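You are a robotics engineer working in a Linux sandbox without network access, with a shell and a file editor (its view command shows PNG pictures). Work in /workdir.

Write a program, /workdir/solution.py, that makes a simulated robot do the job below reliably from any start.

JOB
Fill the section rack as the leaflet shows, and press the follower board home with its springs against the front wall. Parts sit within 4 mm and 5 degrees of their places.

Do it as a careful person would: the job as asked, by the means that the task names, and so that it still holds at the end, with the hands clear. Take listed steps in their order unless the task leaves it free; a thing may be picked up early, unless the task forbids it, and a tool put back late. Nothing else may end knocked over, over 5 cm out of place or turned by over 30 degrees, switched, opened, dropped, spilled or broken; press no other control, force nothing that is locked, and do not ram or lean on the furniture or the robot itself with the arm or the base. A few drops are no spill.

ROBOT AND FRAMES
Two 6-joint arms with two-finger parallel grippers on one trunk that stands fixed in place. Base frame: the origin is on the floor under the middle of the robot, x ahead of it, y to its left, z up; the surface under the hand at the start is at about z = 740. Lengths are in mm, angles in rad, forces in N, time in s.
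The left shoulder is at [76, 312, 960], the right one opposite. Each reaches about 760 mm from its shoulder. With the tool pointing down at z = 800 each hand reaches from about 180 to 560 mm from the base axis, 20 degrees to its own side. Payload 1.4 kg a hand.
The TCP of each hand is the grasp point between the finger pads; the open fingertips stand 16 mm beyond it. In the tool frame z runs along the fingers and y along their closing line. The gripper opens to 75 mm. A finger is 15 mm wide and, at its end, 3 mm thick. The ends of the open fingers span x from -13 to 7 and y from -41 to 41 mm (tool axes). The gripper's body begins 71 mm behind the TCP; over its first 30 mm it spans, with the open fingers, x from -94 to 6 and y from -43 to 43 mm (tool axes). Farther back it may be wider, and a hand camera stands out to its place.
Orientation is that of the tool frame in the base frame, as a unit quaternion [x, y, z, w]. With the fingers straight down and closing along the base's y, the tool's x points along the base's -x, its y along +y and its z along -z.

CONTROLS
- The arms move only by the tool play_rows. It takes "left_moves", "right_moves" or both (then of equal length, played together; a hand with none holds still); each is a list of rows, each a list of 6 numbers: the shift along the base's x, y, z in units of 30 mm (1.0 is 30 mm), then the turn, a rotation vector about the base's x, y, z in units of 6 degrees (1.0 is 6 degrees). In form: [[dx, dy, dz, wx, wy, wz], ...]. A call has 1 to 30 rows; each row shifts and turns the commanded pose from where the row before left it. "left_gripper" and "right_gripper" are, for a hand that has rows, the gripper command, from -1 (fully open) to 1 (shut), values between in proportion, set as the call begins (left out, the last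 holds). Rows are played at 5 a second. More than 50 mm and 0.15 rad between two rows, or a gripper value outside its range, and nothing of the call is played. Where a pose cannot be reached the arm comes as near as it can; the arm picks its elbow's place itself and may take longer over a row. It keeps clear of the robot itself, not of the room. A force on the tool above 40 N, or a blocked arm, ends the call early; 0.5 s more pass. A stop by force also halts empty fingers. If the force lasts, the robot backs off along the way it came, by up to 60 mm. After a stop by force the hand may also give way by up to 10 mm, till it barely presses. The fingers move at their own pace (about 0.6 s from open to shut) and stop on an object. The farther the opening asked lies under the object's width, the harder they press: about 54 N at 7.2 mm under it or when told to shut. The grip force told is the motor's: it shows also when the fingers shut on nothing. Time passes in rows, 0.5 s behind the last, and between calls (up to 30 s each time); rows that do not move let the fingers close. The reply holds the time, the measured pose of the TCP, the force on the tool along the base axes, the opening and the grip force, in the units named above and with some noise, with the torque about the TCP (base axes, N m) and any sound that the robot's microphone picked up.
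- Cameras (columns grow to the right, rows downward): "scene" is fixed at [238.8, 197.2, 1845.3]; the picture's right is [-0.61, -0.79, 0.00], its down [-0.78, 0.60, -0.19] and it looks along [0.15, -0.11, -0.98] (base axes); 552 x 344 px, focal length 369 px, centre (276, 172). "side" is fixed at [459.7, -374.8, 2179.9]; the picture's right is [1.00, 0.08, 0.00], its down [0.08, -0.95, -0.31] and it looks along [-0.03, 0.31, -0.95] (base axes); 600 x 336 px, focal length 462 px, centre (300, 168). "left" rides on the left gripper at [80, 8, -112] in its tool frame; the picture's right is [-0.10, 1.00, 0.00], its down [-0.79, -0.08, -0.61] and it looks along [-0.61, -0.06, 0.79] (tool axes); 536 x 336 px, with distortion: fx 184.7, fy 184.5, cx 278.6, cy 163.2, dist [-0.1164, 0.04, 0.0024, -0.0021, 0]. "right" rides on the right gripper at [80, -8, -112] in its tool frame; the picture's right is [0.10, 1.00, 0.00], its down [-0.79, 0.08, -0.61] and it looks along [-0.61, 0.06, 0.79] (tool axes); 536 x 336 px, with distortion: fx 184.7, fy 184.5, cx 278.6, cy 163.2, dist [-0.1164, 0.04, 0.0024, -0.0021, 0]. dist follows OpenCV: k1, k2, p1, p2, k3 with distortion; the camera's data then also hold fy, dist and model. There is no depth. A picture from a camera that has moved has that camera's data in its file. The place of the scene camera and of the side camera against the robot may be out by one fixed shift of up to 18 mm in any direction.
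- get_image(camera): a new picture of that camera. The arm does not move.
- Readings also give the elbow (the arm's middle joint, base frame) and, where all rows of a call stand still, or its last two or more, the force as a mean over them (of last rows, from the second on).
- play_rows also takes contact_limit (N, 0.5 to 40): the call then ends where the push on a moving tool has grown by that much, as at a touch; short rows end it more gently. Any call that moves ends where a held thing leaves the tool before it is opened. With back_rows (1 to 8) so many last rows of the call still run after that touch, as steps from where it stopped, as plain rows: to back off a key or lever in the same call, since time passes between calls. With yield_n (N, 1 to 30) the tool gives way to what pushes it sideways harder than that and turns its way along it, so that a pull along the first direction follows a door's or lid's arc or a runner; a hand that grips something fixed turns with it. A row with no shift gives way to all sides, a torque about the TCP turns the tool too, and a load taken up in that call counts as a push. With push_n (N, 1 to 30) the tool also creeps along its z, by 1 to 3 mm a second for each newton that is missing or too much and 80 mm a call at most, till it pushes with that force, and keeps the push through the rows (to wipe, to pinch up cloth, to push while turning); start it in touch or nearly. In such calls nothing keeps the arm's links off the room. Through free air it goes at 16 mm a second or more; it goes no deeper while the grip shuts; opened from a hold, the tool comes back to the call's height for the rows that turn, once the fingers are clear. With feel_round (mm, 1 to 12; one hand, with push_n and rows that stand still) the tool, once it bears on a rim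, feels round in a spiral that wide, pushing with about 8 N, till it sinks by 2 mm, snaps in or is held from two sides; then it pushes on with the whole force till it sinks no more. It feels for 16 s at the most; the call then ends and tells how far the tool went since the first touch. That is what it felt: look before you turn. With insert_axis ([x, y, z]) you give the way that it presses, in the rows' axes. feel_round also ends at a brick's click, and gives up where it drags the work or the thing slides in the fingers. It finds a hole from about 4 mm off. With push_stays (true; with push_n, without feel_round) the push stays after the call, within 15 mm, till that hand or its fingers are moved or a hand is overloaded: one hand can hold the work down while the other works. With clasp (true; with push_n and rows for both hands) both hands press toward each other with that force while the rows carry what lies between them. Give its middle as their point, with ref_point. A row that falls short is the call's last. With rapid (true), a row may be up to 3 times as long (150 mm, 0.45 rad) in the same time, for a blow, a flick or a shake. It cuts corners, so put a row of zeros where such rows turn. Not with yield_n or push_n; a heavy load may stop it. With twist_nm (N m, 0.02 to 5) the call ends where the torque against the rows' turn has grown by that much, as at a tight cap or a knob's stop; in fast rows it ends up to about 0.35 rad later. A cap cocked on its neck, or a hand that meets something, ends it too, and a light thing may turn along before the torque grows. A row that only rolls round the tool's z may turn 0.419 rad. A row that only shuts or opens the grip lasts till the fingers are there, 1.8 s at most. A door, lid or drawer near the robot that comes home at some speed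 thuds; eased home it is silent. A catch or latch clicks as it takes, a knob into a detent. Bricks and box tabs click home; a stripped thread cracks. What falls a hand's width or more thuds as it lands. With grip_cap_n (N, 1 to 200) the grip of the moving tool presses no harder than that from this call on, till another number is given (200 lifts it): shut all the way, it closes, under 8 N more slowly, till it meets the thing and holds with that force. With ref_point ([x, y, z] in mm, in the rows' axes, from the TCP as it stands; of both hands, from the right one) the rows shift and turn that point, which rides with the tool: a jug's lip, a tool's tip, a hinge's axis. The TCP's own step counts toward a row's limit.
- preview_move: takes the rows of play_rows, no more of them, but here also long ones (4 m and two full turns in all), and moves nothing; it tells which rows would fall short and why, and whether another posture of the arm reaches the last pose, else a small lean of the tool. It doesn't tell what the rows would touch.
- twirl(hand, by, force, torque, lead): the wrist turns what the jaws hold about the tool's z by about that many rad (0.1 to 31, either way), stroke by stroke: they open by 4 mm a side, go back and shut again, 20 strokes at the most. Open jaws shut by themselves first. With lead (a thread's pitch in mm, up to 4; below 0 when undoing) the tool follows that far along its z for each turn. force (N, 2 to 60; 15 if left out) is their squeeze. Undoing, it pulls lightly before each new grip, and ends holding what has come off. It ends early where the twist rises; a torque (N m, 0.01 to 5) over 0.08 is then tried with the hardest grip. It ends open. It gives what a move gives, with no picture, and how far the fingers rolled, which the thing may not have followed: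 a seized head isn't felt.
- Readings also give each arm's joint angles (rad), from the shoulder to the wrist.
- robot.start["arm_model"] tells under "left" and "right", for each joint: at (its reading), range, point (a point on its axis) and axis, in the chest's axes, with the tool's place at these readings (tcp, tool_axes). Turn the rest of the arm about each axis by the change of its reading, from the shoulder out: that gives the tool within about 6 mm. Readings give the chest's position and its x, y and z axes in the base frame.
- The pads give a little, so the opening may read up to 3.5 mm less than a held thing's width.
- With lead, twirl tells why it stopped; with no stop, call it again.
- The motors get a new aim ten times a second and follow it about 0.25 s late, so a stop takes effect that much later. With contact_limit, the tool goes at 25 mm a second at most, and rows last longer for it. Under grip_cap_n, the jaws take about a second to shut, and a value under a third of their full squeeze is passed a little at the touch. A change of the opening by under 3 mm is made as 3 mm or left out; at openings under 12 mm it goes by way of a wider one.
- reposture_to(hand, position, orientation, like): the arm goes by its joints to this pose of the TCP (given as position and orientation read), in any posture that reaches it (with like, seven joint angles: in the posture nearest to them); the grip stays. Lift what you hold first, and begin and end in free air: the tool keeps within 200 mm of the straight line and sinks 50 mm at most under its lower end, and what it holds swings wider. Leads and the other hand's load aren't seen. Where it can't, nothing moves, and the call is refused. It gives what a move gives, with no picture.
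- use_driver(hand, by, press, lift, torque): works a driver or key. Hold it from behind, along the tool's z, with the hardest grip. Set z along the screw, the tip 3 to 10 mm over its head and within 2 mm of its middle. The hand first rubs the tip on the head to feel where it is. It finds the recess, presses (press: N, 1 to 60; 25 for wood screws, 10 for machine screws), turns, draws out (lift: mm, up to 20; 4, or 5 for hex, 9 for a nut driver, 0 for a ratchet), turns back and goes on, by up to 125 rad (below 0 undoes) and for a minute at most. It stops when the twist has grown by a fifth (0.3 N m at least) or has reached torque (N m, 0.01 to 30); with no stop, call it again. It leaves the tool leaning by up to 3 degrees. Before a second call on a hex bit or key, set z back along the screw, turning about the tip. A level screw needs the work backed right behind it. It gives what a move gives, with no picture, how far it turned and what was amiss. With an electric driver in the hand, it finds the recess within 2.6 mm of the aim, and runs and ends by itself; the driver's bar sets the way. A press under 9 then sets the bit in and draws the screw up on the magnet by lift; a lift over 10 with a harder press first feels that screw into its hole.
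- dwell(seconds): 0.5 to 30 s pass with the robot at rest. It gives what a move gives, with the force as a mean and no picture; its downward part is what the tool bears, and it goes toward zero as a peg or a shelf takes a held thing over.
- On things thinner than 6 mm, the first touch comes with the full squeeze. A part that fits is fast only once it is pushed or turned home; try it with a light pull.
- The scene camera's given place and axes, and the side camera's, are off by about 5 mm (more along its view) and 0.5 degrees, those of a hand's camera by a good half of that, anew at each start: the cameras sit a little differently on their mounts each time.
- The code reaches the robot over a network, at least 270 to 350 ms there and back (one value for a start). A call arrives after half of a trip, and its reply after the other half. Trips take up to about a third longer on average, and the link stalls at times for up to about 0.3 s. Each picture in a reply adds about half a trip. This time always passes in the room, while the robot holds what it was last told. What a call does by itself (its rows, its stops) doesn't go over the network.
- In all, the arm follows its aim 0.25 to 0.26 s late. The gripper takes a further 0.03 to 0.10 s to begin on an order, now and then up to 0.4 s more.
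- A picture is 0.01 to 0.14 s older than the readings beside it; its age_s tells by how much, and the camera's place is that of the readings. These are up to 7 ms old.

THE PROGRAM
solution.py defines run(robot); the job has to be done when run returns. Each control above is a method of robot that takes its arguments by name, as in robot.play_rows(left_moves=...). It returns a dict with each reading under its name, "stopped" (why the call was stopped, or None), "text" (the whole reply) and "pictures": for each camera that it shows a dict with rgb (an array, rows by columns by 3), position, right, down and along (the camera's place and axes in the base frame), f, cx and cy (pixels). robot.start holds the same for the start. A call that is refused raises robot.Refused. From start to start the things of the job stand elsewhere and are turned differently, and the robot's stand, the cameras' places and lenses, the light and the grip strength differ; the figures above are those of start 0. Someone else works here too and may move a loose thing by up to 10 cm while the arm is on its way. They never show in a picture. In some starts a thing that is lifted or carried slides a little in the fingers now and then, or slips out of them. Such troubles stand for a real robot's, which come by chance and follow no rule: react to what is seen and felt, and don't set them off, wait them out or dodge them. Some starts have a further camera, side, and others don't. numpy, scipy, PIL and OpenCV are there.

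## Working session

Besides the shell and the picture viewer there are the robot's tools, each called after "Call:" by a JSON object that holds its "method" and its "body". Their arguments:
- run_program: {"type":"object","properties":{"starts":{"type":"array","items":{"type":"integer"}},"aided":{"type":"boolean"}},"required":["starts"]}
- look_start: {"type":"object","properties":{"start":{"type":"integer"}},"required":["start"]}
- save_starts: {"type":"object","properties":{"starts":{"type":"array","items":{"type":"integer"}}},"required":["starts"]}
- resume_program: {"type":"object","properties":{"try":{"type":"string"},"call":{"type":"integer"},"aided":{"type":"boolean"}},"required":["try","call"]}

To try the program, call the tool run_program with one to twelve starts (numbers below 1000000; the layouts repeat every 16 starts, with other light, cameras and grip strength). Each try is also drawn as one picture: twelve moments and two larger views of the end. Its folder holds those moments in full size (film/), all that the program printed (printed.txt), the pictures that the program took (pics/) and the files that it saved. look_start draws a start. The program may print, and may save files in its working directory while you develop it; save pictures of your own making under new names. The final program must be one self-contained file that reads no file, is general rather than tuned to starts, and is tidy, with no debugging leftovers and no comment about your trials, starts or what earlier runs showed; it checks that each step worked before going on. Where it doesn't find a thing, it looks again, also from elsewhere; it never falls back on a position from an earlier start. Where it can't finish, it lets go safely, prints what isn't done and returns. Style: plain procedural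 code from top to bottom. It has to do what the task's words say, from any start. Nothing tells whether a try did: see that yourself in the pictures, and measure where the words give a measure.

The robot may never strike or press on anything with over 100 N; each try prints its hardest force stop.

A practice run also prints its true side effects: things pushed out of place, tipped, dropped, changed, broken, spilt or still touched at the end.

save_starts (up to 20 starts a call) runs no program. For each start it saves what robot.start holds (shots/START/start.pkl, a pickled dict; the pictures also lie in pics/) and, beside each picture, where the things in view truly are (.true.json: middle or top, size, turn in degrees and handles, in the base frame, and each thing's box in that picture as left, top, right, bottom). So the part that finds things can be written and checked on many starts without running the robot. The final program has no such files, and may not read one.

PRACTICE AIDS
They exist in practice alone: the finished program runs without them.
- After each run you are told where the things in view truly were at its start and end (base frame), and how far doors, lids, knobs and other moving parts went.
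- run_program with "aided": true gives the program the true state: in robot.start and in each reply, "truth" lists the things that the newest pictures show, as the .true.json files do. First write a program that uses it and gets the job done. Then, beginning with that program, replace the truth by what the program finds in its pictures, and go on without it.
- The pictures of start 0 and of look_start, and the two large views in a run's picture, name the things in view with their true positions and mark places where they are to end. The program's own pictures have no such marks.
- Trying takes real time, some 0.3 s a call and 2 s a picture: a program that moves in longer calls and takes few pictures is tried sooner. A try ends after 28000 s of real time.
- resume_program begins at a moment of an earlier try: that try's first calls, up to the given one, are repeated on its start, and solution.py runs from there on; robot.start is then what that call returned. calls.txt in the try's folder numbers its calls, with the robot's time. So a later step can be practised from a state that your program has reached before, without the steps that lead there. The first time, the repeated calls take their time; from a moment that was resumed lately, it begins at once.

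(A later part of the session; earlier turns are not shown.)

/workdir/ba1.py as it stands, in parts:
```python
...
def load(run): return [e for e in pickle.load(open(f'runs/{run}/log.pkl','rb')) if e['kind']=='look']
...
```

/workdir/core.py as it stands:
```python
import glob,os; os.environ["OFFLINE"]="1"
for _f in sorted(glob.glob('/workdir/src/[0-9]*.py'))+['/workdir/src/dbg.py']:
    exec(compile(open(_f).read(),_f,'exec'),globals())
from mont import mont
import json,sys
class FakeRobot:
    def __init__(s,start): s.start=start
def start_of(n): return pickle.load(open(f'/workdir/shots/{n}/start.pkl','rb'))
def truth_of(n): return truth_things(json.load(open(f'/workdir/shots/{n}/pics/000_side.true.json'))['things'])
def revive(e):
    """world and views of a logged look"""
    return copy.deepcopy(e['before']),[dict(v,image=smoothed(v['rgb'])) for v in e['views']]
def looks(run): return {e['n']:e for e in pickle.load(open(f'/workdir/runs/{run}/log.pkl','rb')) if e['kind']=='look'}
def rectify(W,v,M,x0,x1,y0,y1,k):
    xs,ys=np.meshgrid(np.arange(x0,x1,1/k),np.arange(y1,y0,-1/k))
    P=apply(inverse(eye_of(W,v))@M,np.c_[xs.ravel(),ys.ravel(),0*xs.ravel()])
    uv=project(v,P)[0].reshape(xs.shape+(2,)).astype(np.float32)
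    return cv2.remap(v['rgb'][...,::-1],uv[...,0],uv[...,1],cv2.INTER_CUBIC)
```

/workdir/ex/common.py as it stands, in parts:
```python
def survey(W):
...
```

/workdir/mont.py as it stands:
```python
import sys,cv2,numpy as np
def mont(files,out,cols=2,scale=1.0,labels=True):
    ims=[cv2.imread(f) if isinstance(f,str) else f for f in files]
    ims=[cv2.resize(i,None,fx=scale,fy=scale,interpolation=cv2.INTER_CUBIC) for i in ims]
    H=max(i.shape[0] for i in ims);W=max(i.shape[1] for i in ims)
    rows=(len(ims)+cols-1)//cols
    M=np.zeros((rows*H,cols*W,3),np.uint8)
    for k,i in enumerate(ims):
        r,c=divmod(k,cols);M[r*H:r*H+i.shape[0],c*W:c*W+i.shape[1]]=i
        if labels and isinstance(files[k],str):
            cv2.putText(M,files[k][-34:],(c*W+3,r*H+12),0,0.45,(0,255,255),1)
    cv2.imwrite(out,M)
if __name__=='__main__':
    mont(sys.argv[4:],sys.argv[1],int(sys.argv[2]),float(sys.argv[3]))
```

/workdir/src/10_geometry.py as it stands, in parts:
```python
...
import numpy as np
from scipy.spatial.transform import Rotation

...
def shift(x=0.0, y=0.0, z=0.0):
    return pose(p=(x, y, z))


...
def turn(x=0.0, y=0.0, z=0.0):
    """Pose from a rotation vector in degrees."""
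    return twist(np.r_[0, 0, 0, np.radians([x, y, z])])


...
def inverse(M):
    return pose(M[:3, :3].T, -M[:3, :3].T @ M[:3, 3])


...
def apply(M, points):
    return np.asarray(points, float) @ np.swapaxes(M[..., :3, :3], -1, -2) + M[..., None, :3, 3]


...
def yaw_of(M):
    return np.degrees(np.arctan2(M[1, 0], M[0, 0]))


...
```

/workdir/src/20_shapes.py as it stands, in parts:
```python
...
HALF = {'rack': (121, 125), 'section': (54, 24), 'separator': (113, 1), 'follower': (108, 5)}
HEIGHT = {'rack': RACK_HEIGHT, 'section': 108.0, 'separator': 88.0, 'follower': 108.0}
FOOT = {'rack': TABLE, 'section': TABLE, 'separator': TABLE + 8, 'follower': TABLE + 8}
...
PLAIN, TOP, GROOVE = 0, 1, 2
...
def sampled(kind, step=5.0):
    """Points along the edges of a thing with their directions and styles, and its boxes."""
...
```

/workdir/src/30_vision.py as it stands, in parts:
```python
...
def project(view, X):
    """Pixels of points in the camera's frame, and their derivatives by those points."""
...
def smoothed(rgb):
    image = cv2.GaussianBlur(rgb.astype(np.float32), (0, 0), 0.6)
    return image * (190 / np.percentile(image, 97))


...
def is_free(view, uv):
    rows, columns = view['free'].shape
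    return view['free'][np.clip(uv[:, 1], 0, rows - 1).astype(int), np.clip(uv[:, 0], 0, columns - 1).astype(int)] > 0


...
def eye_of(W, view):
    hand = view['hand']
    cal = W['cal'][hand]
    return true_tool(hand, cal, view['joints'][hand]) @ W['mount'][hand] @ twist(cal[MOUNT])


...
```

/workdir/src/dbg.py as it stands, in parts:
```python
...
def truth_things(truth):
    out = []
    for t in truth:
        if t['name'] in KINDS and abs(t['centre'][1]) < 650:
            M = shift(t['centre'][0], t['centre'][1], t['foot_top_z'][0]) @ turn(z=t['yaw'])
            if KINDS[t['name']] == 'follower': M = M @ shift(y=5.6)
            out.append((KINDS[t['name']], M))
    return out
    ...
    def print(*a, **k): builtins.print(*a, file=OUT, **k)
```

Call:
{"method": "run_program", "body": {"starts": [48,49,50,51,52,53,54,55], "aided": true}}

```text
start 48: the program ran to its end; ended at 89 s after 36 calls; force stops 0; side effects: none; picture: runs/017_start48/film.png
truly, at the start (base frame, mm): section rack middle [501.0, 31.0, 798.0], turned 3.0 degrees; separator middle [475.0, 439.0, 792.0], turned 0.0 degrees; separator middle [475.0, 406.0, 792.0], turned 0.0 degrees; separator middle [475.0, 371.0, 792.0], turned 0.0 degrees; comb section middle [625.0, 242.0, 794.0], turned -67.0 degrees; comb section middle [647.0, -176.0, 794.0], turned -82.0 degrees; comb section middle [508.0, 280.0, 794.0], turned -81.0 degrees; comb section middle [498.0, -173.0, 794.0], turned -80.0 degrees; comb section middle [396.0, 282.0, 794.0], turned -97.0 degrees; comb section middle [403.0, -178.0, 794.0], turned -89.0 degrees; comb section middle [299.0, 290.0, 794.0], turned -68.0 degrees; comb section middle [306.0, -75.0, 794.0], turned -100.0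 degrees; sprung follower board middle [475.0, -304.0, 802.0], turned -180.0 degrees
truly, at the end (base frame, mm): section rack middle [501.0, 31.0, 798.0], turned 3.0 degrees; separator middle [475.0, 439.0, 792.0], turned 0.0 degrees; separator middle [475.0, 406.0, 792.0], turned 0.0 degrees; separator middle [475.0, 371.0, 792.0], turned 0.0 degrees; comb section middle [625.0, 242.0, 794.0], turned -67.0 degrees; comb section middle [647.0, -176.0, 794.0], turned -82.0 degrees; comb section middle [508.0, 280.0, 794.0], turned -81.0 degrees; comb section middle [498.0, -173.0, 794.0], turned -80.0 degrees; comb section middle [396.0, 282.0, 794.0], turned -97.0 degrees; comb section middle [403.0, -178.0, 794.0], turned -89.0 degrees; comb section middle [299.0, 290.0, 794.0], turned -68.0 degrees; comb section middle [306.0, -75.0, 794.0], turned -100.0 degrees; sprung follower board middle [475.0, -304.0, 802.0], turned -180.0 degrees

start 49: the program ran to its end; ended at 89 s after 36 calls; force stops 0; side effects: none; picture: runs/017_start49/film.png
truly, at the start (base frame, mm): section rack middle [486.0, 77.0, 798.0], turned -90.0 degrees; separator middle [475.0, 489.0, 792.0], turned 0.0 degrees; separator middle [475.0, 456.0, 792.0], turned 0.0 degrees; separator middle [475.0, 421.0, 792.0], turned 0.0 degrees; comb section middle [561.0, 332.0, 794.0], turned -93.0 degrees; comb section middle [580.0, -123.0, 794.0], turned -92.0 degrees; comb section middle [476.0, 335.0, 794.0], turned -82.0 degrees; comb section middle [487.0, -129.0, 794.0], turned -88.0 degrees; comb section middle [398.0, 310.0, 794.0], turned -86.0 degrees; comb section middle [402.0, -158.0, 794.0], turned -102.0 degrees; comb section middle [329.0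, 268.0, 794.0], turned -91.0 degrees; comb section middle [298.0, -12.0, 794.0], turned -75.0 degrees; sprung follower board middle [475.0, -254.0, 802.0], turned -180.0 degrees; divider middle [355.0, -798.0, 800.0], turned 0.0 degrees
truly, at the end (base frame, mm): section rack middle [486.0, 77.0, 798.0], turned -90.0 degrees; separator middle [475.0, 489.0, 792.0], turned 0.0 degrees; separator middle [475.0, 456.0, 792.0], turned 0.0 degrees; separator middle [475.0, 421.0, 792.0], turned 0.0 degrees; comb section middle [561.0, 332.0, 794.0], turned -93.0 degrees; comb section middle [580.0, -123.0, 794.0], turned -92.0 degrees; comb section middle [476.0, 335.0, 794.0], turned -82.0 degrees; comb section middle [487.0, -129.0, 794.0], turned -88.0 degrees; comb section middle [398.0, 310.0, 794.0], turned -86.0 degrees; comb section middle [402.0, -158.0, 794.0], turned -102.0 degrees; comb section middle [329.0, 268.0, 794.0], turned -91.0 degrees; comb section middle [298.0, -12.0, 794.0], turned -75.0 degrees; sprung follower board middle [475.0, -254.0, 802.0], turned -180.0 degrees

start 50: the program ran to its end; ended at 92 s after 36 calls; force stops 0; side effects: none; picture: runs/017_start50/film.png
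truly, at the start (base frame, mm): section rack middle [481.0, 37.0, 798.0], turned -99.0 degrees; separator middle [475.0, 439.0, 792.0], turned 0.0 degrees; separator middle [475.0, 406.0, 792.0], turned 0.0 degrees; separator middle [475.0, 371.0, 792.0], turned 0.0 degrees; comb section middle [603.0, 273.0, 794.0], turned -66.0 degrees; comb section middle [621.0, -177.0, 794.0], turned -118.0 degrees; comb section middle [497.0, 266.0, 794.0], turned -93.0 degrees; comb section middle [517.0, -205.0, 794.0], turned -86.0 degrees; comb section middle [397.0, 265.0, 794.0], turned -80.0 degrees; comb section middle [443.0, -215.0, 794.0], turned -95.0 degrees; comb section middle [306.0, 277.0, 794.0], turned -79.0 degrees; comb section middle [303.0, -190.0, 794.0], turned -70.0 degrees; sprung follower board middle [475.0, -304.0, 802.0], turned -180.0 degrees
truly, at the end (base frame, mm): section rack middle [481.0, 37.0, 798.0], turned -99.0 degrees; separator middle [475.0, 439.0, 792.0], turned 0.0 degrees; separator middle [475.0, 406.0, 792.0], turned 0.0 degrees; separator middle [475.0, 371.0, 792.0], turned 0.0 degrees; comb section middle [603.0, 273.0, 794.0], turned -66.0 degrees; comb section middle [621.0, -177.0, 794.0], turned -118.0 degrees; comb section middle [497.0, 266.0, 794.0], turned -93.0 degrees; comb section middle [517.0, -205.0, 794.0], turned -86.0 degrees; comb section middle [397.0, 265.0, 794.0], turned -80.0 degrees; comb section middle [443.0, -215.0, 794.0], turned -95.0 degrees; comb section middle [306.0, 277.0, 794.0], turned -79.0 degrees; comb section middle [303.0, -190.0, 794.0], turned -70.0 degrees; sprung follower board middle [475.0, -304.0, 802.0], turned -180.0 degrees

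start 51: the program ran to its end; ended at 90 s after 36 calls; force stops 0; side effects: none; picture: runs/017_start51/film.png
truly, at the start (base frame, mm): section rack middle [448.0, -11.0, 798.0], turned -81.0 degrees; separator middle [425.0, 389.0, 792.0], turned 0.0 degrees; separator middle [425.0, 356.0, 792.0], turned 0.0 degrees; separator middle [425.0, 321.0, 792.0], turned 0.0 degrees; comb section middle [570.0, 219.0, 794.0], turned -69.0 degrees; comb section middle [578.0, -240.0, 794.0], turned -91.0 degrees; comb section middle [429.0, 204.0, 794.0], turned -81.0 degrees; comb section middle [455.0, -238.0, 794.0], turned -77.0 degrees; comb section middle [352.0, 227.0, 794.0], turned -92.0 degrees; comb section middle [353.0, -228.0, 794.0], turned -86.0 degrees; comb section middle [237.0, 223.0, 794.0], turned -80.0 degrees; comb section middle [254.0, -197.0, 794.0], turned 176.0 degrees; sprung follower board middle [425.0, -354.0, 802.0], turned -180.0 degrees
truly, at the end (base frame, mm): section rack middle [448.0, -11.0, 798.0], turned -81.0 degrees; separator middle [425.0, 389.0, 792.0], turned 0.0 degrees; separator middle [425.0, 356.0, 792.0], turned 0.0 degrees; separator middle [425.0, 321.0, 792.0], turned 0.0 degrees; comb section middle [570.0, 219.0, 794.0], turned -69.0 degrees; comb section middle [578.0, -240.0, 794.0], turned -91.0 degrees; comb section middle [429.0, 204.0, 794.0], turned -81.0 degrees; comb section middle [455.0, -238.0, 794.0], turned -77.0 degrees; comb section middle [352.0, 227.0, 794.0], turned -92.0 degrees; comb section middle [353.0, -228.0, 794.0], turned -86.0 degrees; comb section middle [237.0, 223.0, 794.0], turned -80.0 degrees; comb section middle [254.0, -197.0, 794.0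], turned 176.0 degrees; sprung follower board middle [425.0, -354.0, 802.0], turned -180.0 degrees

start 52: the program ran to its end; ended at 93 s after 36 calls; force stops 0; side effects: none; picture: runs/017_start52/film.png
truly, at the start (base frame, mm): section rack middle [440.0, 129.0, 798.0], turned -89.0 degrees; separator middle [425.0, 539.0, 792.0], turned 0.0 degrees; separator middle [425.0, 506.0, 792.0], turned 0.0 degrees; separator middle [425.0, 471.0, 792.0], turned 0.0 degrees; comb section middle [542.0, 345.0, 794.0], turned 153.0 degrees; comb section middle [539.0, -91.0, 794.0], turned -103.0 degrees; comb section middle [429.0, 326.0, 794.0], turned -104.0 degrees; comb section middle [448.0, -78.0, 794.0], turned -90.0 degrees; comb section middle [345.0, 341.0, 794.0], turned -82.0 degrees; comb section middle [349.0, -112.0, 794.0], turned 108.0 degrees; comb section middle [240.0, 387.0, 794.0], turned -97.0 degrees; comb section middle [240.0, -99.0, 794.0], turned -120.0 degrees; sprung follower board middle [425.0, -204.0, 802.0], turned -180.0 degrees
truly, at the end (base frame, mm): section rack middle [440.0, 129.0, 798.0], turned -89.0 degrees; separator middle [425.0, 539.0, 792.0], turned 0.0 degrees; separator middle [425.0, 506.0, 792.0], turned 0.0 degrees; separator middle [425.0, 471.0, 792.0], turned 0.0 degrees; comb section middle [542.0, 345.0, 794.0], turned 153.0 degrees; comb section middle [539.0, -91.0, 794.0], turned -103.0 degrees; comb section middle [429.0, 326.0, 794.0], turned -104.0 degrees; comb section middle [448.0, -78.0, 794.0], turned -90.0 degrees; comb section middle [345.0, 341.0, 794.0], turned -82.0 degrees; comb section middle [349.0, -112.0, 794.0], turned 108.0 degrees; comb section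 middle [240.0, 387.0, 794.0], turned -97.0 degrees; comb section middle [240.0, -99.0, 794.0], turned -120.0 degrees; sprung follower board middle [425.0, -204.0, 802.0], turned -180.0 degrees; divider middle [305.0, -748.0, 800.0], turned 0.0 degrees; mini frame middle [480.0, -743.0, 799.0], turned 0.0 degrees

start 53: the program ran to its end; ended at 90 s after 36 calls; force stops 0; side effects: none; picture: runs/017_start53/film.png
truly, at the start (base frame, mm): section rack middle [360.0, 40.0, 798.0], turned -90.0 degrees; separator middle [375.0, 439.0, 792.0], turned 0.0 degrees; separator middle [375.0, 406.0, 792.0], turned 0.0 degrees; separator middle [375.0, 371.0, 792.0], turned 0.0 degrees; comb section middle [463.0, 286.0, 794.0], turned -93.0 degrees; comb section middle [491.0, -180.0, 794.0], turned 84.0 degrees; comb section middle [379.0, 270.0, 794.0], turned -76.0 degrees; comb section middle [394.0, -193.0, 794.0], turned -81.0 degrees; comb section middle [292.0, 239.0, 794.0], turned -96.0 degrees; comb section middle [305.0, -166.0, 794.0], turned -90.0 degrees; comb section middle [195.0, 262.0, 794.0], turned -81.0 degrees; comb section middle [231.0, -137.0, 796.0], turned -39.0 degrees; sprung follower board middle [375.0, -304.0, 802.0], turned 180.0 degrees; leaflet middle [641.0, 161.0, 873.0], turned -98.0 degrees
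truly, at the end (base frame, mm): section rack middle [360.0, 40.0, 798.0], turned -90.0 degrees; separator middle [375.0, 439.0, 792.0], turned 0.0 degrees; separator middle [375.0, 406.0, 792.0], turned 0.0 degrees; separator middle [375.0, 371.0, 792.0], turned 0.0 degrees; comb section middle [463.0, 286.0, 794.0], turned -93.0 degrees; comb section middle [491.0, -180.0, 794.0], turned 84.0 degrees; comb section middle [379.0, 270.0, 794.0], turned -76.0 degrees; comb section middle [394.0, -193.0, 794.0], turned -81.0 degrees; comb section middle [292.0, 239.0, 794.0], turned -96.0 degrees; comb section middle [305.0, -166.0, 794.0], turned -90.0 degrees; comb section middle [195.0, 262.0, 794.0], turned -81.0 degrees; comb section middle [231.0, -137.0, 796.0], turned -39.0 degrees; sprung follower board middle [375.0, -304.0, 802.0], turned 180.0 degrees; leaflet middle [641.0, 161.0, 873.0], turned -98.0 degrees

start 54: the program ran to its end; ended at 89 s after 36 calls; force stops 0; side effects: none; picture: runs/017_start54/film.png
truly, at the start (base frame, mm): section rack middle [401.0, 150.0, 798.0], turned -86.0 degrees; separator middle [425.0, 539.0, 792.0], turned 0.0 degrees; separator middle [425.0, 506.0, 792.0], turned 0.0 degrees; separator middle [425.0, 471.0, 792.0], turned 0.0 degrees; comb section middle [543.0, 362.0, 794.0], turned -117.0 degrees; comb section middle [551.0, -55.0, 794.0], turned 156.0 degrees; comb section middle [426.0, 354.0, 794.0], turned -92.0 degrees; comb section middle [433.0, -85.0, 794.0], turned -86.0 degrees; comb section middle [343.0, 356.0, 794.0], turned -84.0 degrees; comb section middle [340.0, -98.0, 794.0], turned -83.0 degrees; comb section middle [250.0, 402.0, 794.0], turned -91.0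 degrees; comb section middle [246.0, -93.0, 794.0], turned -95.0 degrees; sprung follower board middle [425.0, -204.0, 802.0], turned -180.0 degrees; divider middle [305.0, -748.0, 800.0], turned 0.0 degrees; mini frame middle [480.0, -743.0, 799.0], turned 0.0 degrees
truly, at the end (base frame, mm): section rack middle [401.0, 150.0, 798.0], turned -86.0 degrees; separator middle [425.0, 539.0, 792.0], turned 0.0 degrees; separator middle [425.0, 506.0, 792.0], turned 0.0 degrees; separator middle [425.0, 471.0, 792.0], turned 0.0 degrees; comb section middle [543.0, 362.0, 794.0], turned -117.0 degrees; comb section middle [551.0, -55.0, 794.0], turned 156.0 degrees; comb section middle [426.0, 354.0, 794.0], turned -92.0 degrees; comb section middle [433.0, -85.0, 794.0], turned -86.0 degrees; comb section middle [343.0, 356.0, 794.0], turned -84.0 degrees; comb section middle [340.0, -98.0, 794.0], turned -83.0 degrees; comb section middle [250.0, 402.0, 794.0], turned -91.0 degrees; comb section middle [246.0, -93.0, 794.0], turned -95.0 degrees; sprung follower board middle [425.0, -204.0, 802.0], turned -180.0 degrees; divider middle [305.0, -748.0, 800.0], turned 0.0 degrees; mini frame middle [480.0, -743.0, 799.0], turned 0.0 degrees

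start 55: the program ran to its end; ended at 90 s after 36 calls; force stops 0; side effects: none; picture: runs/017_start55/film.png
truly, at the start (base frame, mm): section rack middle [451.0, 54.0, 798.0], turned -93.0 degrees; separator middle [425.0, 439.0, 792.0], turned 0.0 degrees; separator middle [425.0, 406.0, 792.0], turned 0.0 degrees; separator middle [425.0, 371.0, 792.0], turned 0.0 degrees; comb section middle [500.0, 265.0, 794.0], turned -90.0 degrees; comb section middle [576.0, -165.0, 794.0], turned -76.0 degrees; comb section middle [433.0, 280.0, 794.0], turned -91.0 degrees; comb section middle [442.0, -201.0, 794.0], turned -73.0 degrees; comb section middle [342.0, 266.0, 794.0], turned -85.0 degrees; comb section middle [347.0, -158.0, 794.0], turned -84.0 degrees; comb section middle [233.0, 233.0, 794.0], turned -76.0 degrees; comb section middle [232.0, -74.0, 794.0], turned -86.0 degrees; sprung follower board middle [425.0, -304.0, 802.0], turned -180.0 degrees
truly, at the end (base frame, mm): section rack middle [451.0, 54.0, 798.0], turned -93.0 degrees; separator middle [425.0, 439.0, 792.0], turned 0.0 degrees; separator middle [425.0, 406.0, 792.0], turned 0.0 degrees; separator middle [425.0, 371.0, 792.0], turned 0.0 degrees; comb section middle [500.0, 265.0, 794.0], turned -90.0 degrees; comb section middle [576.0, -165.0, 794.0], turned -76.0 degrees; comb section middle [433.0, 280.0, 794.0], turned -91.0 degrees; comb section middle [442.0, -201.0, 794.0], turned -73.0 degrees; comb section middle [342.0, 266.0, 794.0], turned -85.0 degrees; comb section middle [347.0, -158.0, 794.0], turned -84.0 degrees; comb section middle [233.0, 233.0, 794.0], turned -76.0 degrees; comb section middle [232.0, -74.0, 794.0], turned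 -86.0 degrees; sprung follower board middle [425.0, -304.0, 802.0], turned -180.0 degrees
```

Call:
{"method": "run_program", "body": {"starts": [56,57,58,59,60,61,62,63], "aided": true}}

```text
start 56: the program ran to its end; ended at 93 s after 36 calls; force stops 0; side effects: none; picture: runs/018_start56/film.png
truly, at the start (base frame, mm): section rack middle [406.0, -9.0, 798.0], turned 169.0 degrees; separator middle [425.0, 389.0, 792.0], turned 0.0 degrees; separator middle [425.0, 356.0, 792.0], turned 0.0 degrees; separator middle [425.0, 321.0, 792.0], turned 0.0 degrees; comb section middle [510.0, 227.0, 794.0], turned -92.0 degrees; comb section middle [545.0, -252.0, 794.0], turned -93.0 degrees; comb section middle [434.0, 207.0, 794.0], turned -91.0 degrees; comb section middle [470.0, -265.0, 794.0], turned -98.0 degrees; comb section middle [360.0, 224.0, 794.0], turned -83.0 degrees; comb section middle [347.0, -263.0, 794.0], turned -85.0 degrees; comb section middle [249.0, 242.0, 794.0], turned 25.0 degrees; comb section middle [223.0, -244.0, 794.0], turned -91.0 degrees; sprung follower board middle [425.0, -354.0, 802.0], turned -180.0 degrees; leaflet middle [716.0, 114.0, 873.0], turned -80.0 degrees
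truly, at the end (base frame, mm): section rack middle [406.0, -9.0, 798.0], turned 169.0 degrees; separator middle [425.0, 389.0, 792.0], turned 0.0 degrees; separator middle [425.0, 356.0, 792.0], turned 0.0 degrees; separator middle [425.0, 321.0, 792.0], turned 0.0 degrees; comb section middle [510.0, 227.0, 794.0], turned -92.0 degrees; comb section middle [545.0, -252.0, 794.0], turned -93.0 degrees; comb section middle [434.0, 207.0, 794.0], turned -91.0 degrees; comb section middle [470.0, -265.0, 794.0], turned -98.0 degrees; comb section middle [360.0, 224.0, 794.0], turned -83.0 degrees; comb section middle [347.0, -263.0, 794.0], turned -85.0 degrees; comb section middle [249.0, 242.0, 794.0], turned 25.0 degrees; comb section middle [223.0, -244.0, 794.0], turned -91.0 degrees; sprung follower board middle [425.0, -354.0, 802.0], turned -180.0 degrees

start 57: the program ran to its end; ended at 91 s after 36 calls; force stops 0; side effects: none; picture: runs/018_start57/film.png
truly, at the start (base frame, mm): section rack middle [506.0, 78.0, 798.0], turned -96.0 degrees; separator middle [475.0, 489.0, 792.0], turned 0.0 degrees; separator middle [475.0, 456.0, 792.0], turned 0.0 degrees; separator middle [475.0, 421.0, 792.0], turned 0.0 degrees; comb section middle [556.0, 321.0, 794.0], turned -88.0 degrees; comb section middle [561.0, -131.0, 794.0], turned -85.0 degrees; comb section middle [480.0, 304.0, 794.0], turned -93.0 degrees; comb section middle [480.0, -126.0, 794.0], turned -90.0 degrees; comb section middle [404.0, 326.0, 794.0], turned -93.0 degrees; comb section middle [398.0, -145.0, 794.0], turned -94.0 degrees; comb section middle [291.0, 330.0, 794.0], turned -118.0 degrees; comb section middle [283.0, -72.0, 794.0],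 turned -108.0 degrees; sprung follower board middle [475.0, -254.0, 802.0], turned -180.0 degrees
truly, at the end (base frame, mm): section rack middle [506.0, 78.0, 798.0], turned -96.0 degrees; separator middle [475.0, 489.0, 792.0], turned 0.0 degrees; separator middle [475.0, 456.0, 792.0], turned 0.0 degrees; separator middle [475.0, 421.0, 792.0], turned 0.0 degrees; comb section middle [556.0, 321.0, 794.0], turned -88.0 degrees; comb section middle [561.0, -131.0, 794.0], turned -85.0 degrees; comb section middle [480.0, 304.0, 794.0], turned -93.0 degrees; comb section middle [480.0, -126.0, 794.0], turned -90.0 degrees; comb section middle [404.0, 326.0, 794.0], turned -93.0 degrees; comb section middle [398.0, -145.0, 794.0], turned -94.0 degrees; comb section middle [291.0, 330.0, 794.0], turned -118.0 degrees; comb section middle [283.0, -72.0, 794.0], turned -108.0 degrees; sprung follower board middle [475.0, -254.0, 802.0], turned -180.0 degrees

start 58: the program ran to its end; ended at 88 s after 36 calls; force stops 0; side effects: none; picture: runs/018_start58/film.png
truly, at the start (base frame, mm): section rack middle [441.0, -26.0, 798.0], turned -86.0 degrees; separator middle [475.0, 389.0, 792.0], turned 0.0 degrees; separator middle [475.0, 356.0, 792.0], turned 0.0 degrees; separator middle [475.0, 321.0, 792.0], turned 0.0 degrees; comb section middle [564.0, 188.0, 794.0], turned -90.0 degrees; comb section middle [568.0, -246.0, 794.0], turned -94.0 degrees; comb section middle [475.0, 210.0, 794.0], turned -87.0 degrees; comb section middle [492.0, -231.0, 794.0], turned -86.0 degrees; comb section middle [394.0, 215.0, 794.0], turned 87.0 degrees; comb section middle [402.0, -255.0, 794.0], turned -100.0 degrees; comb section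 middle [310.0, 223.0, 794.0], turned -90.0 degrees; comb section middle [311.0, -272.0, 794.0], turned -94.0 degrees; sprung follower board middle [475.0, -354.0, 802.0], turned -180.0 degrees
truly, at the end (base frame, mm): section rack middle [441.0, -26.0, 798.0], turned -86.0 degrees; separator middle [475.0, 389.0, 792.0], turned 0.0 degrees; separator middle [475.0, 356.0, 792.0], turned 0.0 degrees; separator middle [475.0, 321.0, 792.0], turned 0.0 degrees; comb section middle [564.0, 188.0, 794.0], turned -90.0 degrees; comb section middle [568.0, -246.0, 794.0], turned -94.0 degrees; comb section middle [475.0, 210.0, 794.0], turned -87.0 degrees; comb section middle [492.0, -231.0, 794.0], turned -86.0 degrees; comb section middle [394.0, 215.0, 794.0], turned 87.0 degrees; comb section middle [402.0, -255.0, 794.0], turned -100.0 degrees; comb section middle [310.0, 223.0, 794.0], turned -90.0 degrees; comb section middle [311.0, -272.0, 794.0], turned -94.0 degrees; sprung follower board middle [475.0, -354.0, 802.0], turned -180.0 degrees

start 59: the program ran to its end; ended at 89 s after 36 calls; force stops 0; side effects: none; picture: runs/018_start59/film.png
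truly, at the start (base frame, mm): section rack middle [453.0, 82.0, 798.0], turned -88.0 degrees; separator middle [425.0, 489.0, 792.0], turned 0.0 degrees; separator middle [425.0, 456.0, 792.0], turned 0.0 degrees; separator middle [425.0, 421.0, 792.0], turned 0.0 degrees; comb section middle [541.0, 314.0, 794.0], turned -123.0 degrees; comb section middle [595.0, -128.0, 794.0], turned -175.0 degrees; comb section middle [442.0, 322.0, 794.0], turned -86.0 degrees; comb section middle [444.0, -163.0, 794.0], turned -58.0 degrees; comb section middle [346.0, 289.0, 794.0], turned -86.0 degrees; comb section middle [348.0, -118.0, 794.0], turned -82.0 degrees; comb section middle [245.0, 196.0, 794.0], turned -74.0 degrees; comb section middle [215.0, -8.0, 794.0], turned -90.0 degrees; sprung follower board middle [425.0, -254.0, 802.0], turned -180.0 degrees; divider middle [305.0, -798.0, 800.0], turned 0.0 degrees
truly, at the end (base frame, mm): section rack middle [453.0, 82.0, 798.0], turned -88.0 degrees; separator middle [425.0, 489.0, 792.0], turned 0.0 degrees; separator middle [425.0, 456.0, 792.0], turned 0.0 degrees; separator middle [425.0, 421.0, 792.0], turned 0.0 degrees; comb section middle [541.0, 314.0, 794.0], turned -123.0 degrees; comb section middle [595.0, -128.0, 794.0], turned -175.0 degrees; comb section middle [442.0, 322.0, 794.0], turned -86.0 degrees; comb section middle [444.0, -163.0, 794.0], turned -58.0 degrees; comb section middle [346.0, 289.0, 794.0], turned -86.0 degrees; comb section middle [348.0, -118.0, 794.0], turned -82.0 degrees; comb section middle [245.0, 196.0, 794.0], turned -74.0 degrees; comb section middle [215.0, -8.0, 794.0], turned -90.0 degrees; sprung follower board middle [425.0, -254.0, 802.0], turned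 -180.0 degrees

start 60: the program ran to its end; ended at 89 s after 36 calls; force stops 0; side effects: none; picture: runs/018_start60/film.png
truly, at the start (base frame, mm): section rack middle [495.0, -64.0, 798.0], turned -86.0 degrees; separator middle [525.0, 339.0, 792.0], turned 0.0 degrees; separator middle [525.0, 306.0, 792.0], turned 0.0 degrees; separator middle [525.0, 271.0, 792.0], turned 0.0 degrees; comb section middle [624.0, 190.0, 794.0], turned -103.0 degrees; comb section middle [639.0, -283.0, 794.0], turned -81.0 degrees; comb section middle [538.0, 138.0, 794.0], turned -77.0 degrees; comb section middle [549.0, -303.0, 794.0], turned -106.0 degrees; comb section middle [449.0, 151.0, 794.0], turned -99.0 degrees; comb section middle [447.0, -270.0, 794.0], turned -95.0 degrees; comb section middle [333.0, 171.0, 794.0], turned -74.0 degrees; comb section middle [313.0, -241.0, 794.0], turned -86.0 degrees; sprung follower board middle [525.0, -404.0, 802.0], turned -180.0 degrees
truly, at the end (base frame, mm): section rack middle [495.0, -64.0, 798.0], turned -86.0 degrees; separator middle [525.0, 339.0, 792.0], turned 0.0 degrees; separator middle [525.0, 306.0, 792.0], turned 0.0 degrees; separator middle [525.0, 271.0, 792.0], turned 0.0 degrees; comb section middle [624.0, 190.0, 794.0], turned -103.0 degrees; comb section middle [639.0, -283.0, 794.0], turned -81.0 degrees; comb section middle [538.0, 138.0, 794.0], turned -77.0 degrees; comb section middle [549.0, -303.0, 794.0], turned -106.0 degrees; comb section middle [449.0, 151.0, 794.0], turned -99.0 degrees; comb section middle [447.0, -270.0, 794.0], turned -95.0 degrees; comb section middle [333.0, 171.0, 794.0], turned -74.0 degrees; comb section middle [313.0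, -241.0, 794.0], turned -86.0 degrees; sprung follower board middle [525.0, -404.0, 802.0], turned -180.0 degrees

start 61: the program ran to its end; ended at 89 s after 36 calls; force stops 0; side effects: none; picture: runs/018_start61/film.png
truly, at the start (base frame, mm): section rack middle [431.0, 11.0, 798.0], turned -87.0 degrees; separator middle [425.0, 389.0, 792.0], turned 0.0 degrees; separator middle [425.0, 356.0, 792.0], turned 0.0 degrees; separator middle [425.0, 321.0, 792.0], turned 0.0 degrees; comb section middle [521.0, 237.0, 794.0], turned -88.0 degrees; comb section middle [506.0, -247.0, 794.0], turned -99.0 degrees; comb section middle [436.0, 223.0, 794.0], turned -97.0 degrees; comb section middle [420.0, -251.0, 794.0], turned -93.0 degrees; comb section middle [346.0, 226.0, 794.0], turned -88.0 degrees; comb section middle [334.0, -218.0, 794.0], turned -90.0 degrees; comb section middle [268.0, 237.0, 794.0], turned -89.0 degrees; comb section middle [245.0, -208.0, 794.0], turned -82.0 degrees; sprung follower board middle [425.0, -354.0, 802.0], turned -180.0 degrees
truly, at the end (base frame, mm): section rack middle [431.0, 11.0, 798.0], turned -87.0 degrees; separator middle [425.0, 389.0, 792.0], turned 0.0 degrees; separator middle [425.0, 356.0, 792.0], turned 0.0 degrees; separator middle [425.0, 321.0, 792.0], turned 0.0 degrees; comb section middle [521.0, 237.0, 794.0], turned -88.0 degrees; comb section middle [506.0, -247.0, 794.0], turned -99.0 degrees; comb section middle [436.0, 223.0, 794.0], turned -97.0 degrees; comb section middle [420.0, -251.0, 794.0], turned -93.0 degrees; comb section middle [346.0, 226.0, 794.0], turned -88.0 degrees; comb section middle [334.0, -218.0, 794.0], turned -90.0 degrees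; comb section middle [268.0, 237.0, 794.0], turned -89.0 degrees; comb section middle [245.0, -208.0, 794.0], turned -82.0 degrees; sprung follower board middle [425.0, -354.0, 802.0], turned -180.0 degrees

start 62: the program ran to its end; ended at 89 s after 36 calls; force stops 0; side effects: none; picture: runs/018_start62/film.png
truly, at the start (base frame, mm): section rack middle [400.0, -49.0, 798.0], turned -92.0 degrees; separator middle [425.0, 339.0, 792.0], turned 0.0 degrees; separator middle [425.0, 306.0, 792.0], turned 0.0 degrees; separator middle [425.0, 271.0, 792.0], turned 0.0 degrees; comb section middle [505.0, 185.0, 794.0], turned -96.0 degrees; comb section middle [517.0, -300.0, 794.0], turned -90.0 degrees; comb section middle [429.0, 167.0, 794.0], turned -94.0 degrees; comb section middle [439.0, -274.0, 794.0], turned -79.0 degrees; comb section middle [350.0, 168.0, 794.0], turned -82.0 degrees; comb section middle [355.0, -303.0, 794.0], turned -86.0 degrees; comb section middle [233.0, 193.0, 794.0], turned -93.0 degrees; comb section middle [241.0, -267.0, 794.0], turned -98.0 degrees; sprung follower board middle [425.0, -404.0, 802.0], turned -180.0 degrees
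truly, at the end (base frame, mm): section rack middle [400.0, -49.0, 798.0], turned -92.0 degrees; separator middle [425.0, 339.0, 792.0], turned 0.0 degrees; separator middle [425.0, 306.0, 792.0], turned 0.0 degrees; separator middle [425.0, 271.0, 792.0], turned 0.0 degrees; comb section middle [505.0, 185.0, 794.0], turned -96.0 degrees; comb section middle [517.0, -300.0, 794.0], turned -90.0 degrees; comb section middle [429.0, 167.0, 794.0], turned -94.0 degrees; comb section middle [439.0, -274.0, 794.0], turned -79.0 degrees; comb section middle [350.0, 168.0, 794.0], turned -82.0 degrees; comb section middle [355.0, -303.0, 794.0], turned -86.0 degrees; comb section middle [233.0, 193.0, 794.0], turned -93.0 degrees; comb section middle [241.0, -267.0, 794.0], turned -98.0 degrees; sprung follower board middle [425.0, -404.0, 802.0], turned -180.0 degrees

start 63: the program ran to its end; ended at 88 s after 36 calls; force stops 0; side effects: none; picture: runs/018_start63/film.png
truly, at the start (base frame, mm): section rack middle [485.0, 102.0, 798.0], turned -94.0 degrees; separator middle [525.0, 489.0, 792.0], turned 0.0 degrees; separator middle [525.0, 456.0, 792.0], turned 0.0 degrees; separator middle [525.0, 421.0, 792.0], turned 0.0 degrees; comb section middle [685.0, 230.0, 794.0], turned -89.0 degrees; comb section middle [675.0, -135.0, 794.0], turned -89.0 degrees; comb section middle [539.0, 304.0, 794.0], turned -94.0 degrees; comb section middle [584.0, -130.0, 794.0], turned -87.0 degrees; comb section middle [463.0, 326.0, 794.0], turned -86.0 degrees; comb section middle [456.0, -106.0, 794.0], turned -90.0 degrees; comb section middle [351.0, 328.0, 794.0], turned -90.0 degrees; comb section middle [360.0, -145.0, 794.0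], turned -121.0 degrees; sprung follower board middle [525.0, -254.0, 802.0], turned -180.0 degrees; divider middle [405.0, -798.0, 800.0], turned 0.0 degrees
truly, at the end (base frame, mm): section rack middle [485.0, 102.0, 798.0], turned -94.0 degrees; separator middle [525.0, 489.0, 792.0], turned 0.0 degrees; separator middle [525.0, 456.0, 792.0], turned 0.0 degrees; separator middle [525.0, 421.0, 792.0], turned 0.0 degrees; comb section middle [685.0, 230.0, 794.0], turned -89.0 degrees; comb section middle [675.0, -135.0, 794.0], turned -89.0 degrees; comb section middle [539.0, 304.0, 794.0], turned -94.0 degrees; comb section middle [584.0, -130.0, 794.0], turned -87.0 degrees; comb section middle [463.0, 326.0, 794.0], turned -86.0 degrees; comb section middle [456.0, -106.0, 794.0], turned -90.0 degrees; comb section middle [351.0, 328.0, 794.0], turned -90.0 degrees; comb section middle [360.0, -145.0, 794.0], turned -121.0 degrees; sprung follower board middle [525.0, -254.0, 802.0], turned -180.0 degrees
```

```bash
cd /workdir && cat >> core.py <<'EOF'
def survey_of(n):
    W,views,T=pickle.load(open(glob.glob('/workdir/runs/01[78]_start%d/survey.pkl'%n)[0],'rb'))
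    for v in views: v['image']=smoothed(v['rgb'])
    return W,views,truth_things(T)
EOF
python3 - <<'EOF'
from core import *
W,views,T=survey_of(60)
print(len(views))
mont([v['rgb'][...,::-1] for v in views],'v/a.jpg',4,0.9)
EOF
grep -c False runs/01[78]*/out.txt | grep -v ':0'
```

```text
16
```

View /workdir/v/a.jpg

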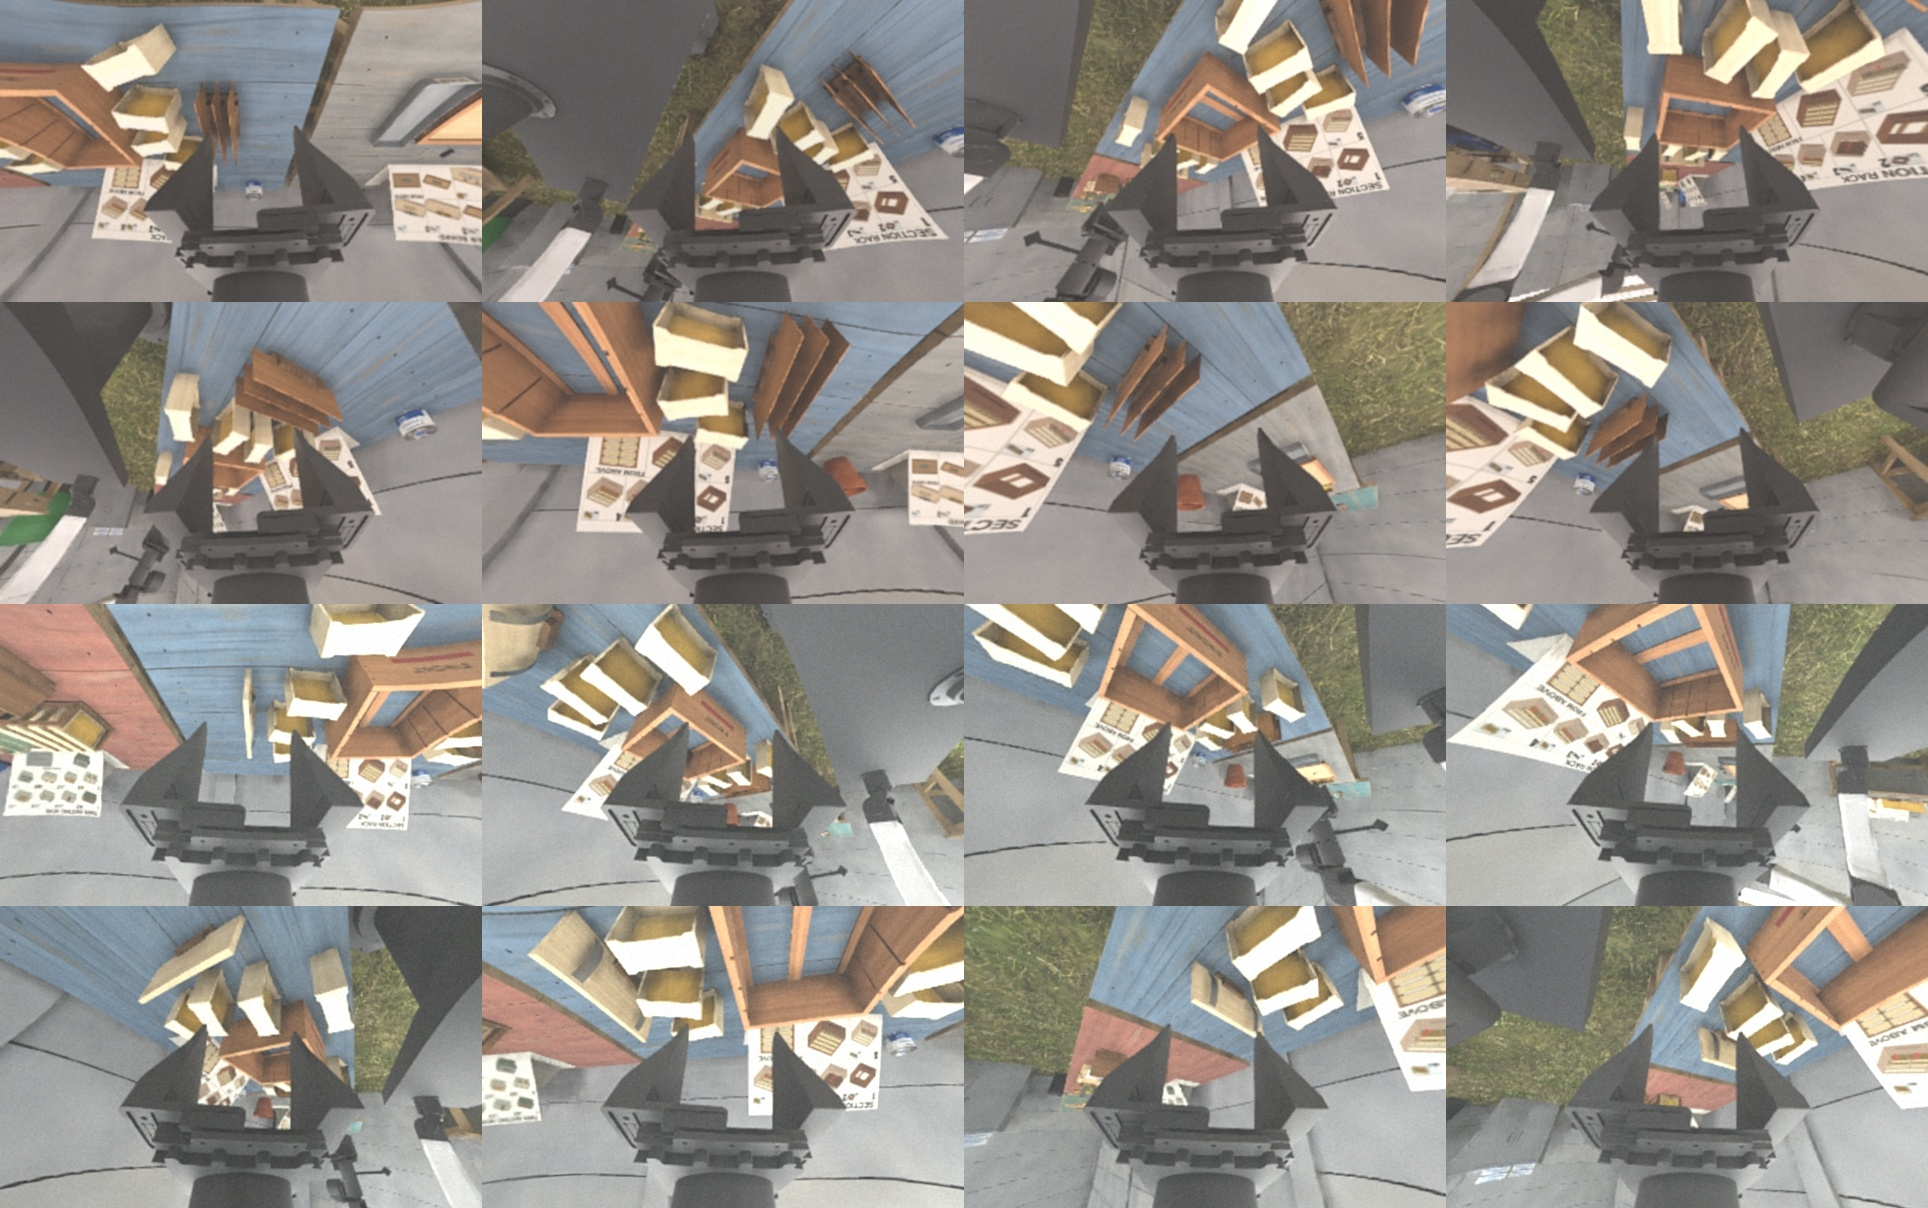

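```bash
cd /workdir && cat > src/35_search.py <<'EOF'


# ---------------------------------------------------------------- finding things

CELL = 2.0
AREA = np.stack(np.meshgrid(np.arange(100, 868, CELL), np.arange(-640, 640, CELL)), -1)


def edge_map(W, views, height):
    """Level edges at a height, summed over views, with their doubled direction as phase; and the views' cover."""
    points = np.c_[AREA.reshape(-1, 2), np.full(AREA.size // 2, height)]
    edges, cover = 0, 0
    for view in views:
        X = apply(inverse(eye_of(W, view)), points)
        uv = project(view, X)[0]
        sharp = np.clip((620 - np.linalg.norm(X, axis=1)) / 200, 0, 1) * (X[:, 2] > 20) * is_free(view, uv)
        uv, sharp = uv.reshape(AREA.shape).astype(np.float32), sharp.reshape(AREA.shape[:2])
        image = cv2.remap(view['image'], uv[..., 0], uv[..., 1], cv2.INTER_LINEAR)
        doubled = ((cv2.Sobel(image, -1, 1, 0) + 1j * cv2.Sobel(image, -1, 0, 1)) ** 2).sum(-1)
        edges, cover = edges + sharp * doubled / (np.abs(doubled) + 90 ** 2), cover + sharp
    return edges, cover


def candidates(W, views, kind, count, blur=0.5):
    """The poses where the top of a standing thing best matches the views."""
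    edges, cover = edge_map(W, views, FOOT[kind] + HEIGHT[kind])
    shape = sampled(kind, CELL)
    top = shape['style'] == TOP
    top &= shape['points'][:, 2] == HEIGHT[kind]
    edges = fft2(gaussian_filter(edges / (cover + 1), blur).astype(np.complex64))
    best, yaws = np.zeros(cover.shape), np.zeros(cover.shape)
    for yaw in np.arange(0, 90 if kind == 'rack' else 180, 4 if kind == 'section' else 1.5):
        cells, along = (apply(turn(z=yaw), shape[key][top]) for key in ('points', 'along'))
        template = np.zeros(cover.shape, np.complex64)
        np.add.at(template, tuple(np.round(cells[:, 1::-1] / CELL).astype(int).T), -(along[:, 0] + 1j * along[:, 1]) ** 2)
        score = ifft2(edges * np.conj(fft2(template))).real / top.sum()
        best, yaws = np.maximum(best, score), np.where(score > best, yaw, yaws)
    found = []
    for _ in range(count):
        at = np.unravel_index(best.argmax(), best.shape)
        found.append(shift(*AREA[at], FOOT[kind]) @ turn(z=yaws[at]))
        print('      cand', kind, AREA[at], yaws[at], '%.2f' % best[at]) if VERBOSE else 0
        local = np.abs((AREA - AREA[at]) @ found[-1][:2, :2])
        best[(local < np.add(HALF[kind], 10)).all(-1)] = 0
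    return found
EOF
sed -i 's/^from scipy.spatial.transform import Rotation/from scipy.fft import fft2, ifft2\nfrom scipy.ndimage import gaussian_filter\nfrom scipy.spatial.transform import Rotation/' src/10_geometry.py
echo 'VERBOSE = False' >> src/dbg.py
cat > t15.py <<'EOF'
from core import *
for n in range(48,64):
    W,views,T=survey_of(n); R=T[0][1]
    s='%d'%n
    t0=time.time()
    for sel in ([2],[3],[5],[10],[11],[13],range(8),range(8,16),range(16)):
        M=candidates(W,[views[i] for i in sel],'rack',1,2.0 if len(sel)==1 else 3)[0]
        d=M[:2,3]-R[:2,3]; a=(yaw_of(M)-yaw_of(R)+45)%90-45
        s+=' | %4.0f %4.0f %3.0f'%(*d,a)
    print(s,'%.1f'%(time.time()-t0))
EOF
python3 t15.py
```

```text
48 |   19  -21  -2 |    7  -13  -3 |   25   -5  -3 |   -5  -31  -4 |   -3  -31  -6 |   -5   -9  -4 |   17   -9  -2 |   -5  -31  -4 |    1  -15  -3 3.6
49 |  -10   -3   0 |   -8   -7   0 |    4   -1   2 |  -14   -5   0 |  -16   -3  -2 |  -18 -231  -2 |   -6   -5   2 |  -10   -5  -2 |   -8   -3  -2 3.4
50 |   -1   13   2 |  -13   11   3 |   -1    9   3 |    3    9  -2 |    3   13  -2 |   29 -229   4 |   -3   13   3 |    9   13  -2 |    1   13   2 3.7
51 |  -34    9   4 |  -20    5   4 |    4   -3   6 |    2   27   0 |    0   39   2 |   30   17   0 |  -18   13   2 |    6   29   0 |    2 -221  -8 3.5
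52 |  -14   27  -1 |  -16   31   2 |  -20    9  -2 |   30 -211  -1 |   14 -209   2 |   22 -221  -1 |  -20   23  -1 |   16 -215  -2 |  -20   23  -1 3.6
53 |    8  -44   0 |   14  -34  -3 |   32  -14   2 |    0    0  -4 |   -2    4  -4 |   30 -224  -4 |   18  -30  -2 |    0    2  -3 |    8    0  -4 3.6
54 |  -11   16  -1 |   -7    8  -1 |   -3   12  -6 |  -15    0   4 |  -11    0   2 |  161 -230   2 |  -13    2  -1 |  -11    0   2 |  -11   -2   0 3.7
55 |   -1   12  -2 |   -5   12  -2 |   -9    8  -2 |   -5    6   2 |   -5   12   2 |  -13    0   2 |   -9   14  -2 |   -7   10   2 |   -7   10   0 3.7
56 |    2    1  -2 |    2    1  -2 |  -14   13  -2 |    6    5  -2 |    4    3  -2 |   16    7  -4 |   -4    3  -2 |   10    1  -1 |    2    3  -1 3.9
57 |  -12    8  -3 |  -36   20  -2 |  -38   10  -3 |  -52 -206   6 |   12   32   3 |   28   10   3 |  -34   12  -2 |  -64 -214   8 |  -32   12  -2 3.8
58 |   -5  -18  -1 |   -5  -22  -1 |    9  -10   0 |   -5    0  -2 |   -3    8  -2 |   21    8  -4 |   -1  -18   0 |    1    4  -2 |    1   -2  -6 4.0
59 |  -19   -2   7 |  -11   -6   7 |   27  -24  12 |    3   44  -0 |   -7   46   4 |   47   38  -0 |  -13   -6   6 |   -9 -206  -0 |   -7 -210  -0 3.5
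60 |    7  -12   0 |    1  -16  -1 |   17   -4   0 |  -29  -62  -2 |  -91  176  -6 |    1 -244   0 |    9  -10   2 |  -45 -224  -6 |  -43  -18  -1 3.9
61 |    1  -25   0 |   -1  -25  -2 |  251   69  -2 |   -5  -21   2 |   -5   -3   0 |  -11   -9   2 |    7  -25  -2 |   -9   -9   0 |   -1  -13  -4 3.7
62 |    6  -15  -1 |    6   -5  -2 |  246  179   5 |   -6    5  -1 |   -4    7   0 |  240   19   2 |    8  -11  -1 |   -2    7  -1 |    2    3  -1 3.8
63 |   -1   -8  -0 |   -1   -8  -0 |    1   -4  -0 |   13    0  -0 |    9   -4  -0 |   13    0   1 |   -1   -6  -0 |   13   -2  -0 |    1   -6   1 3.7
```

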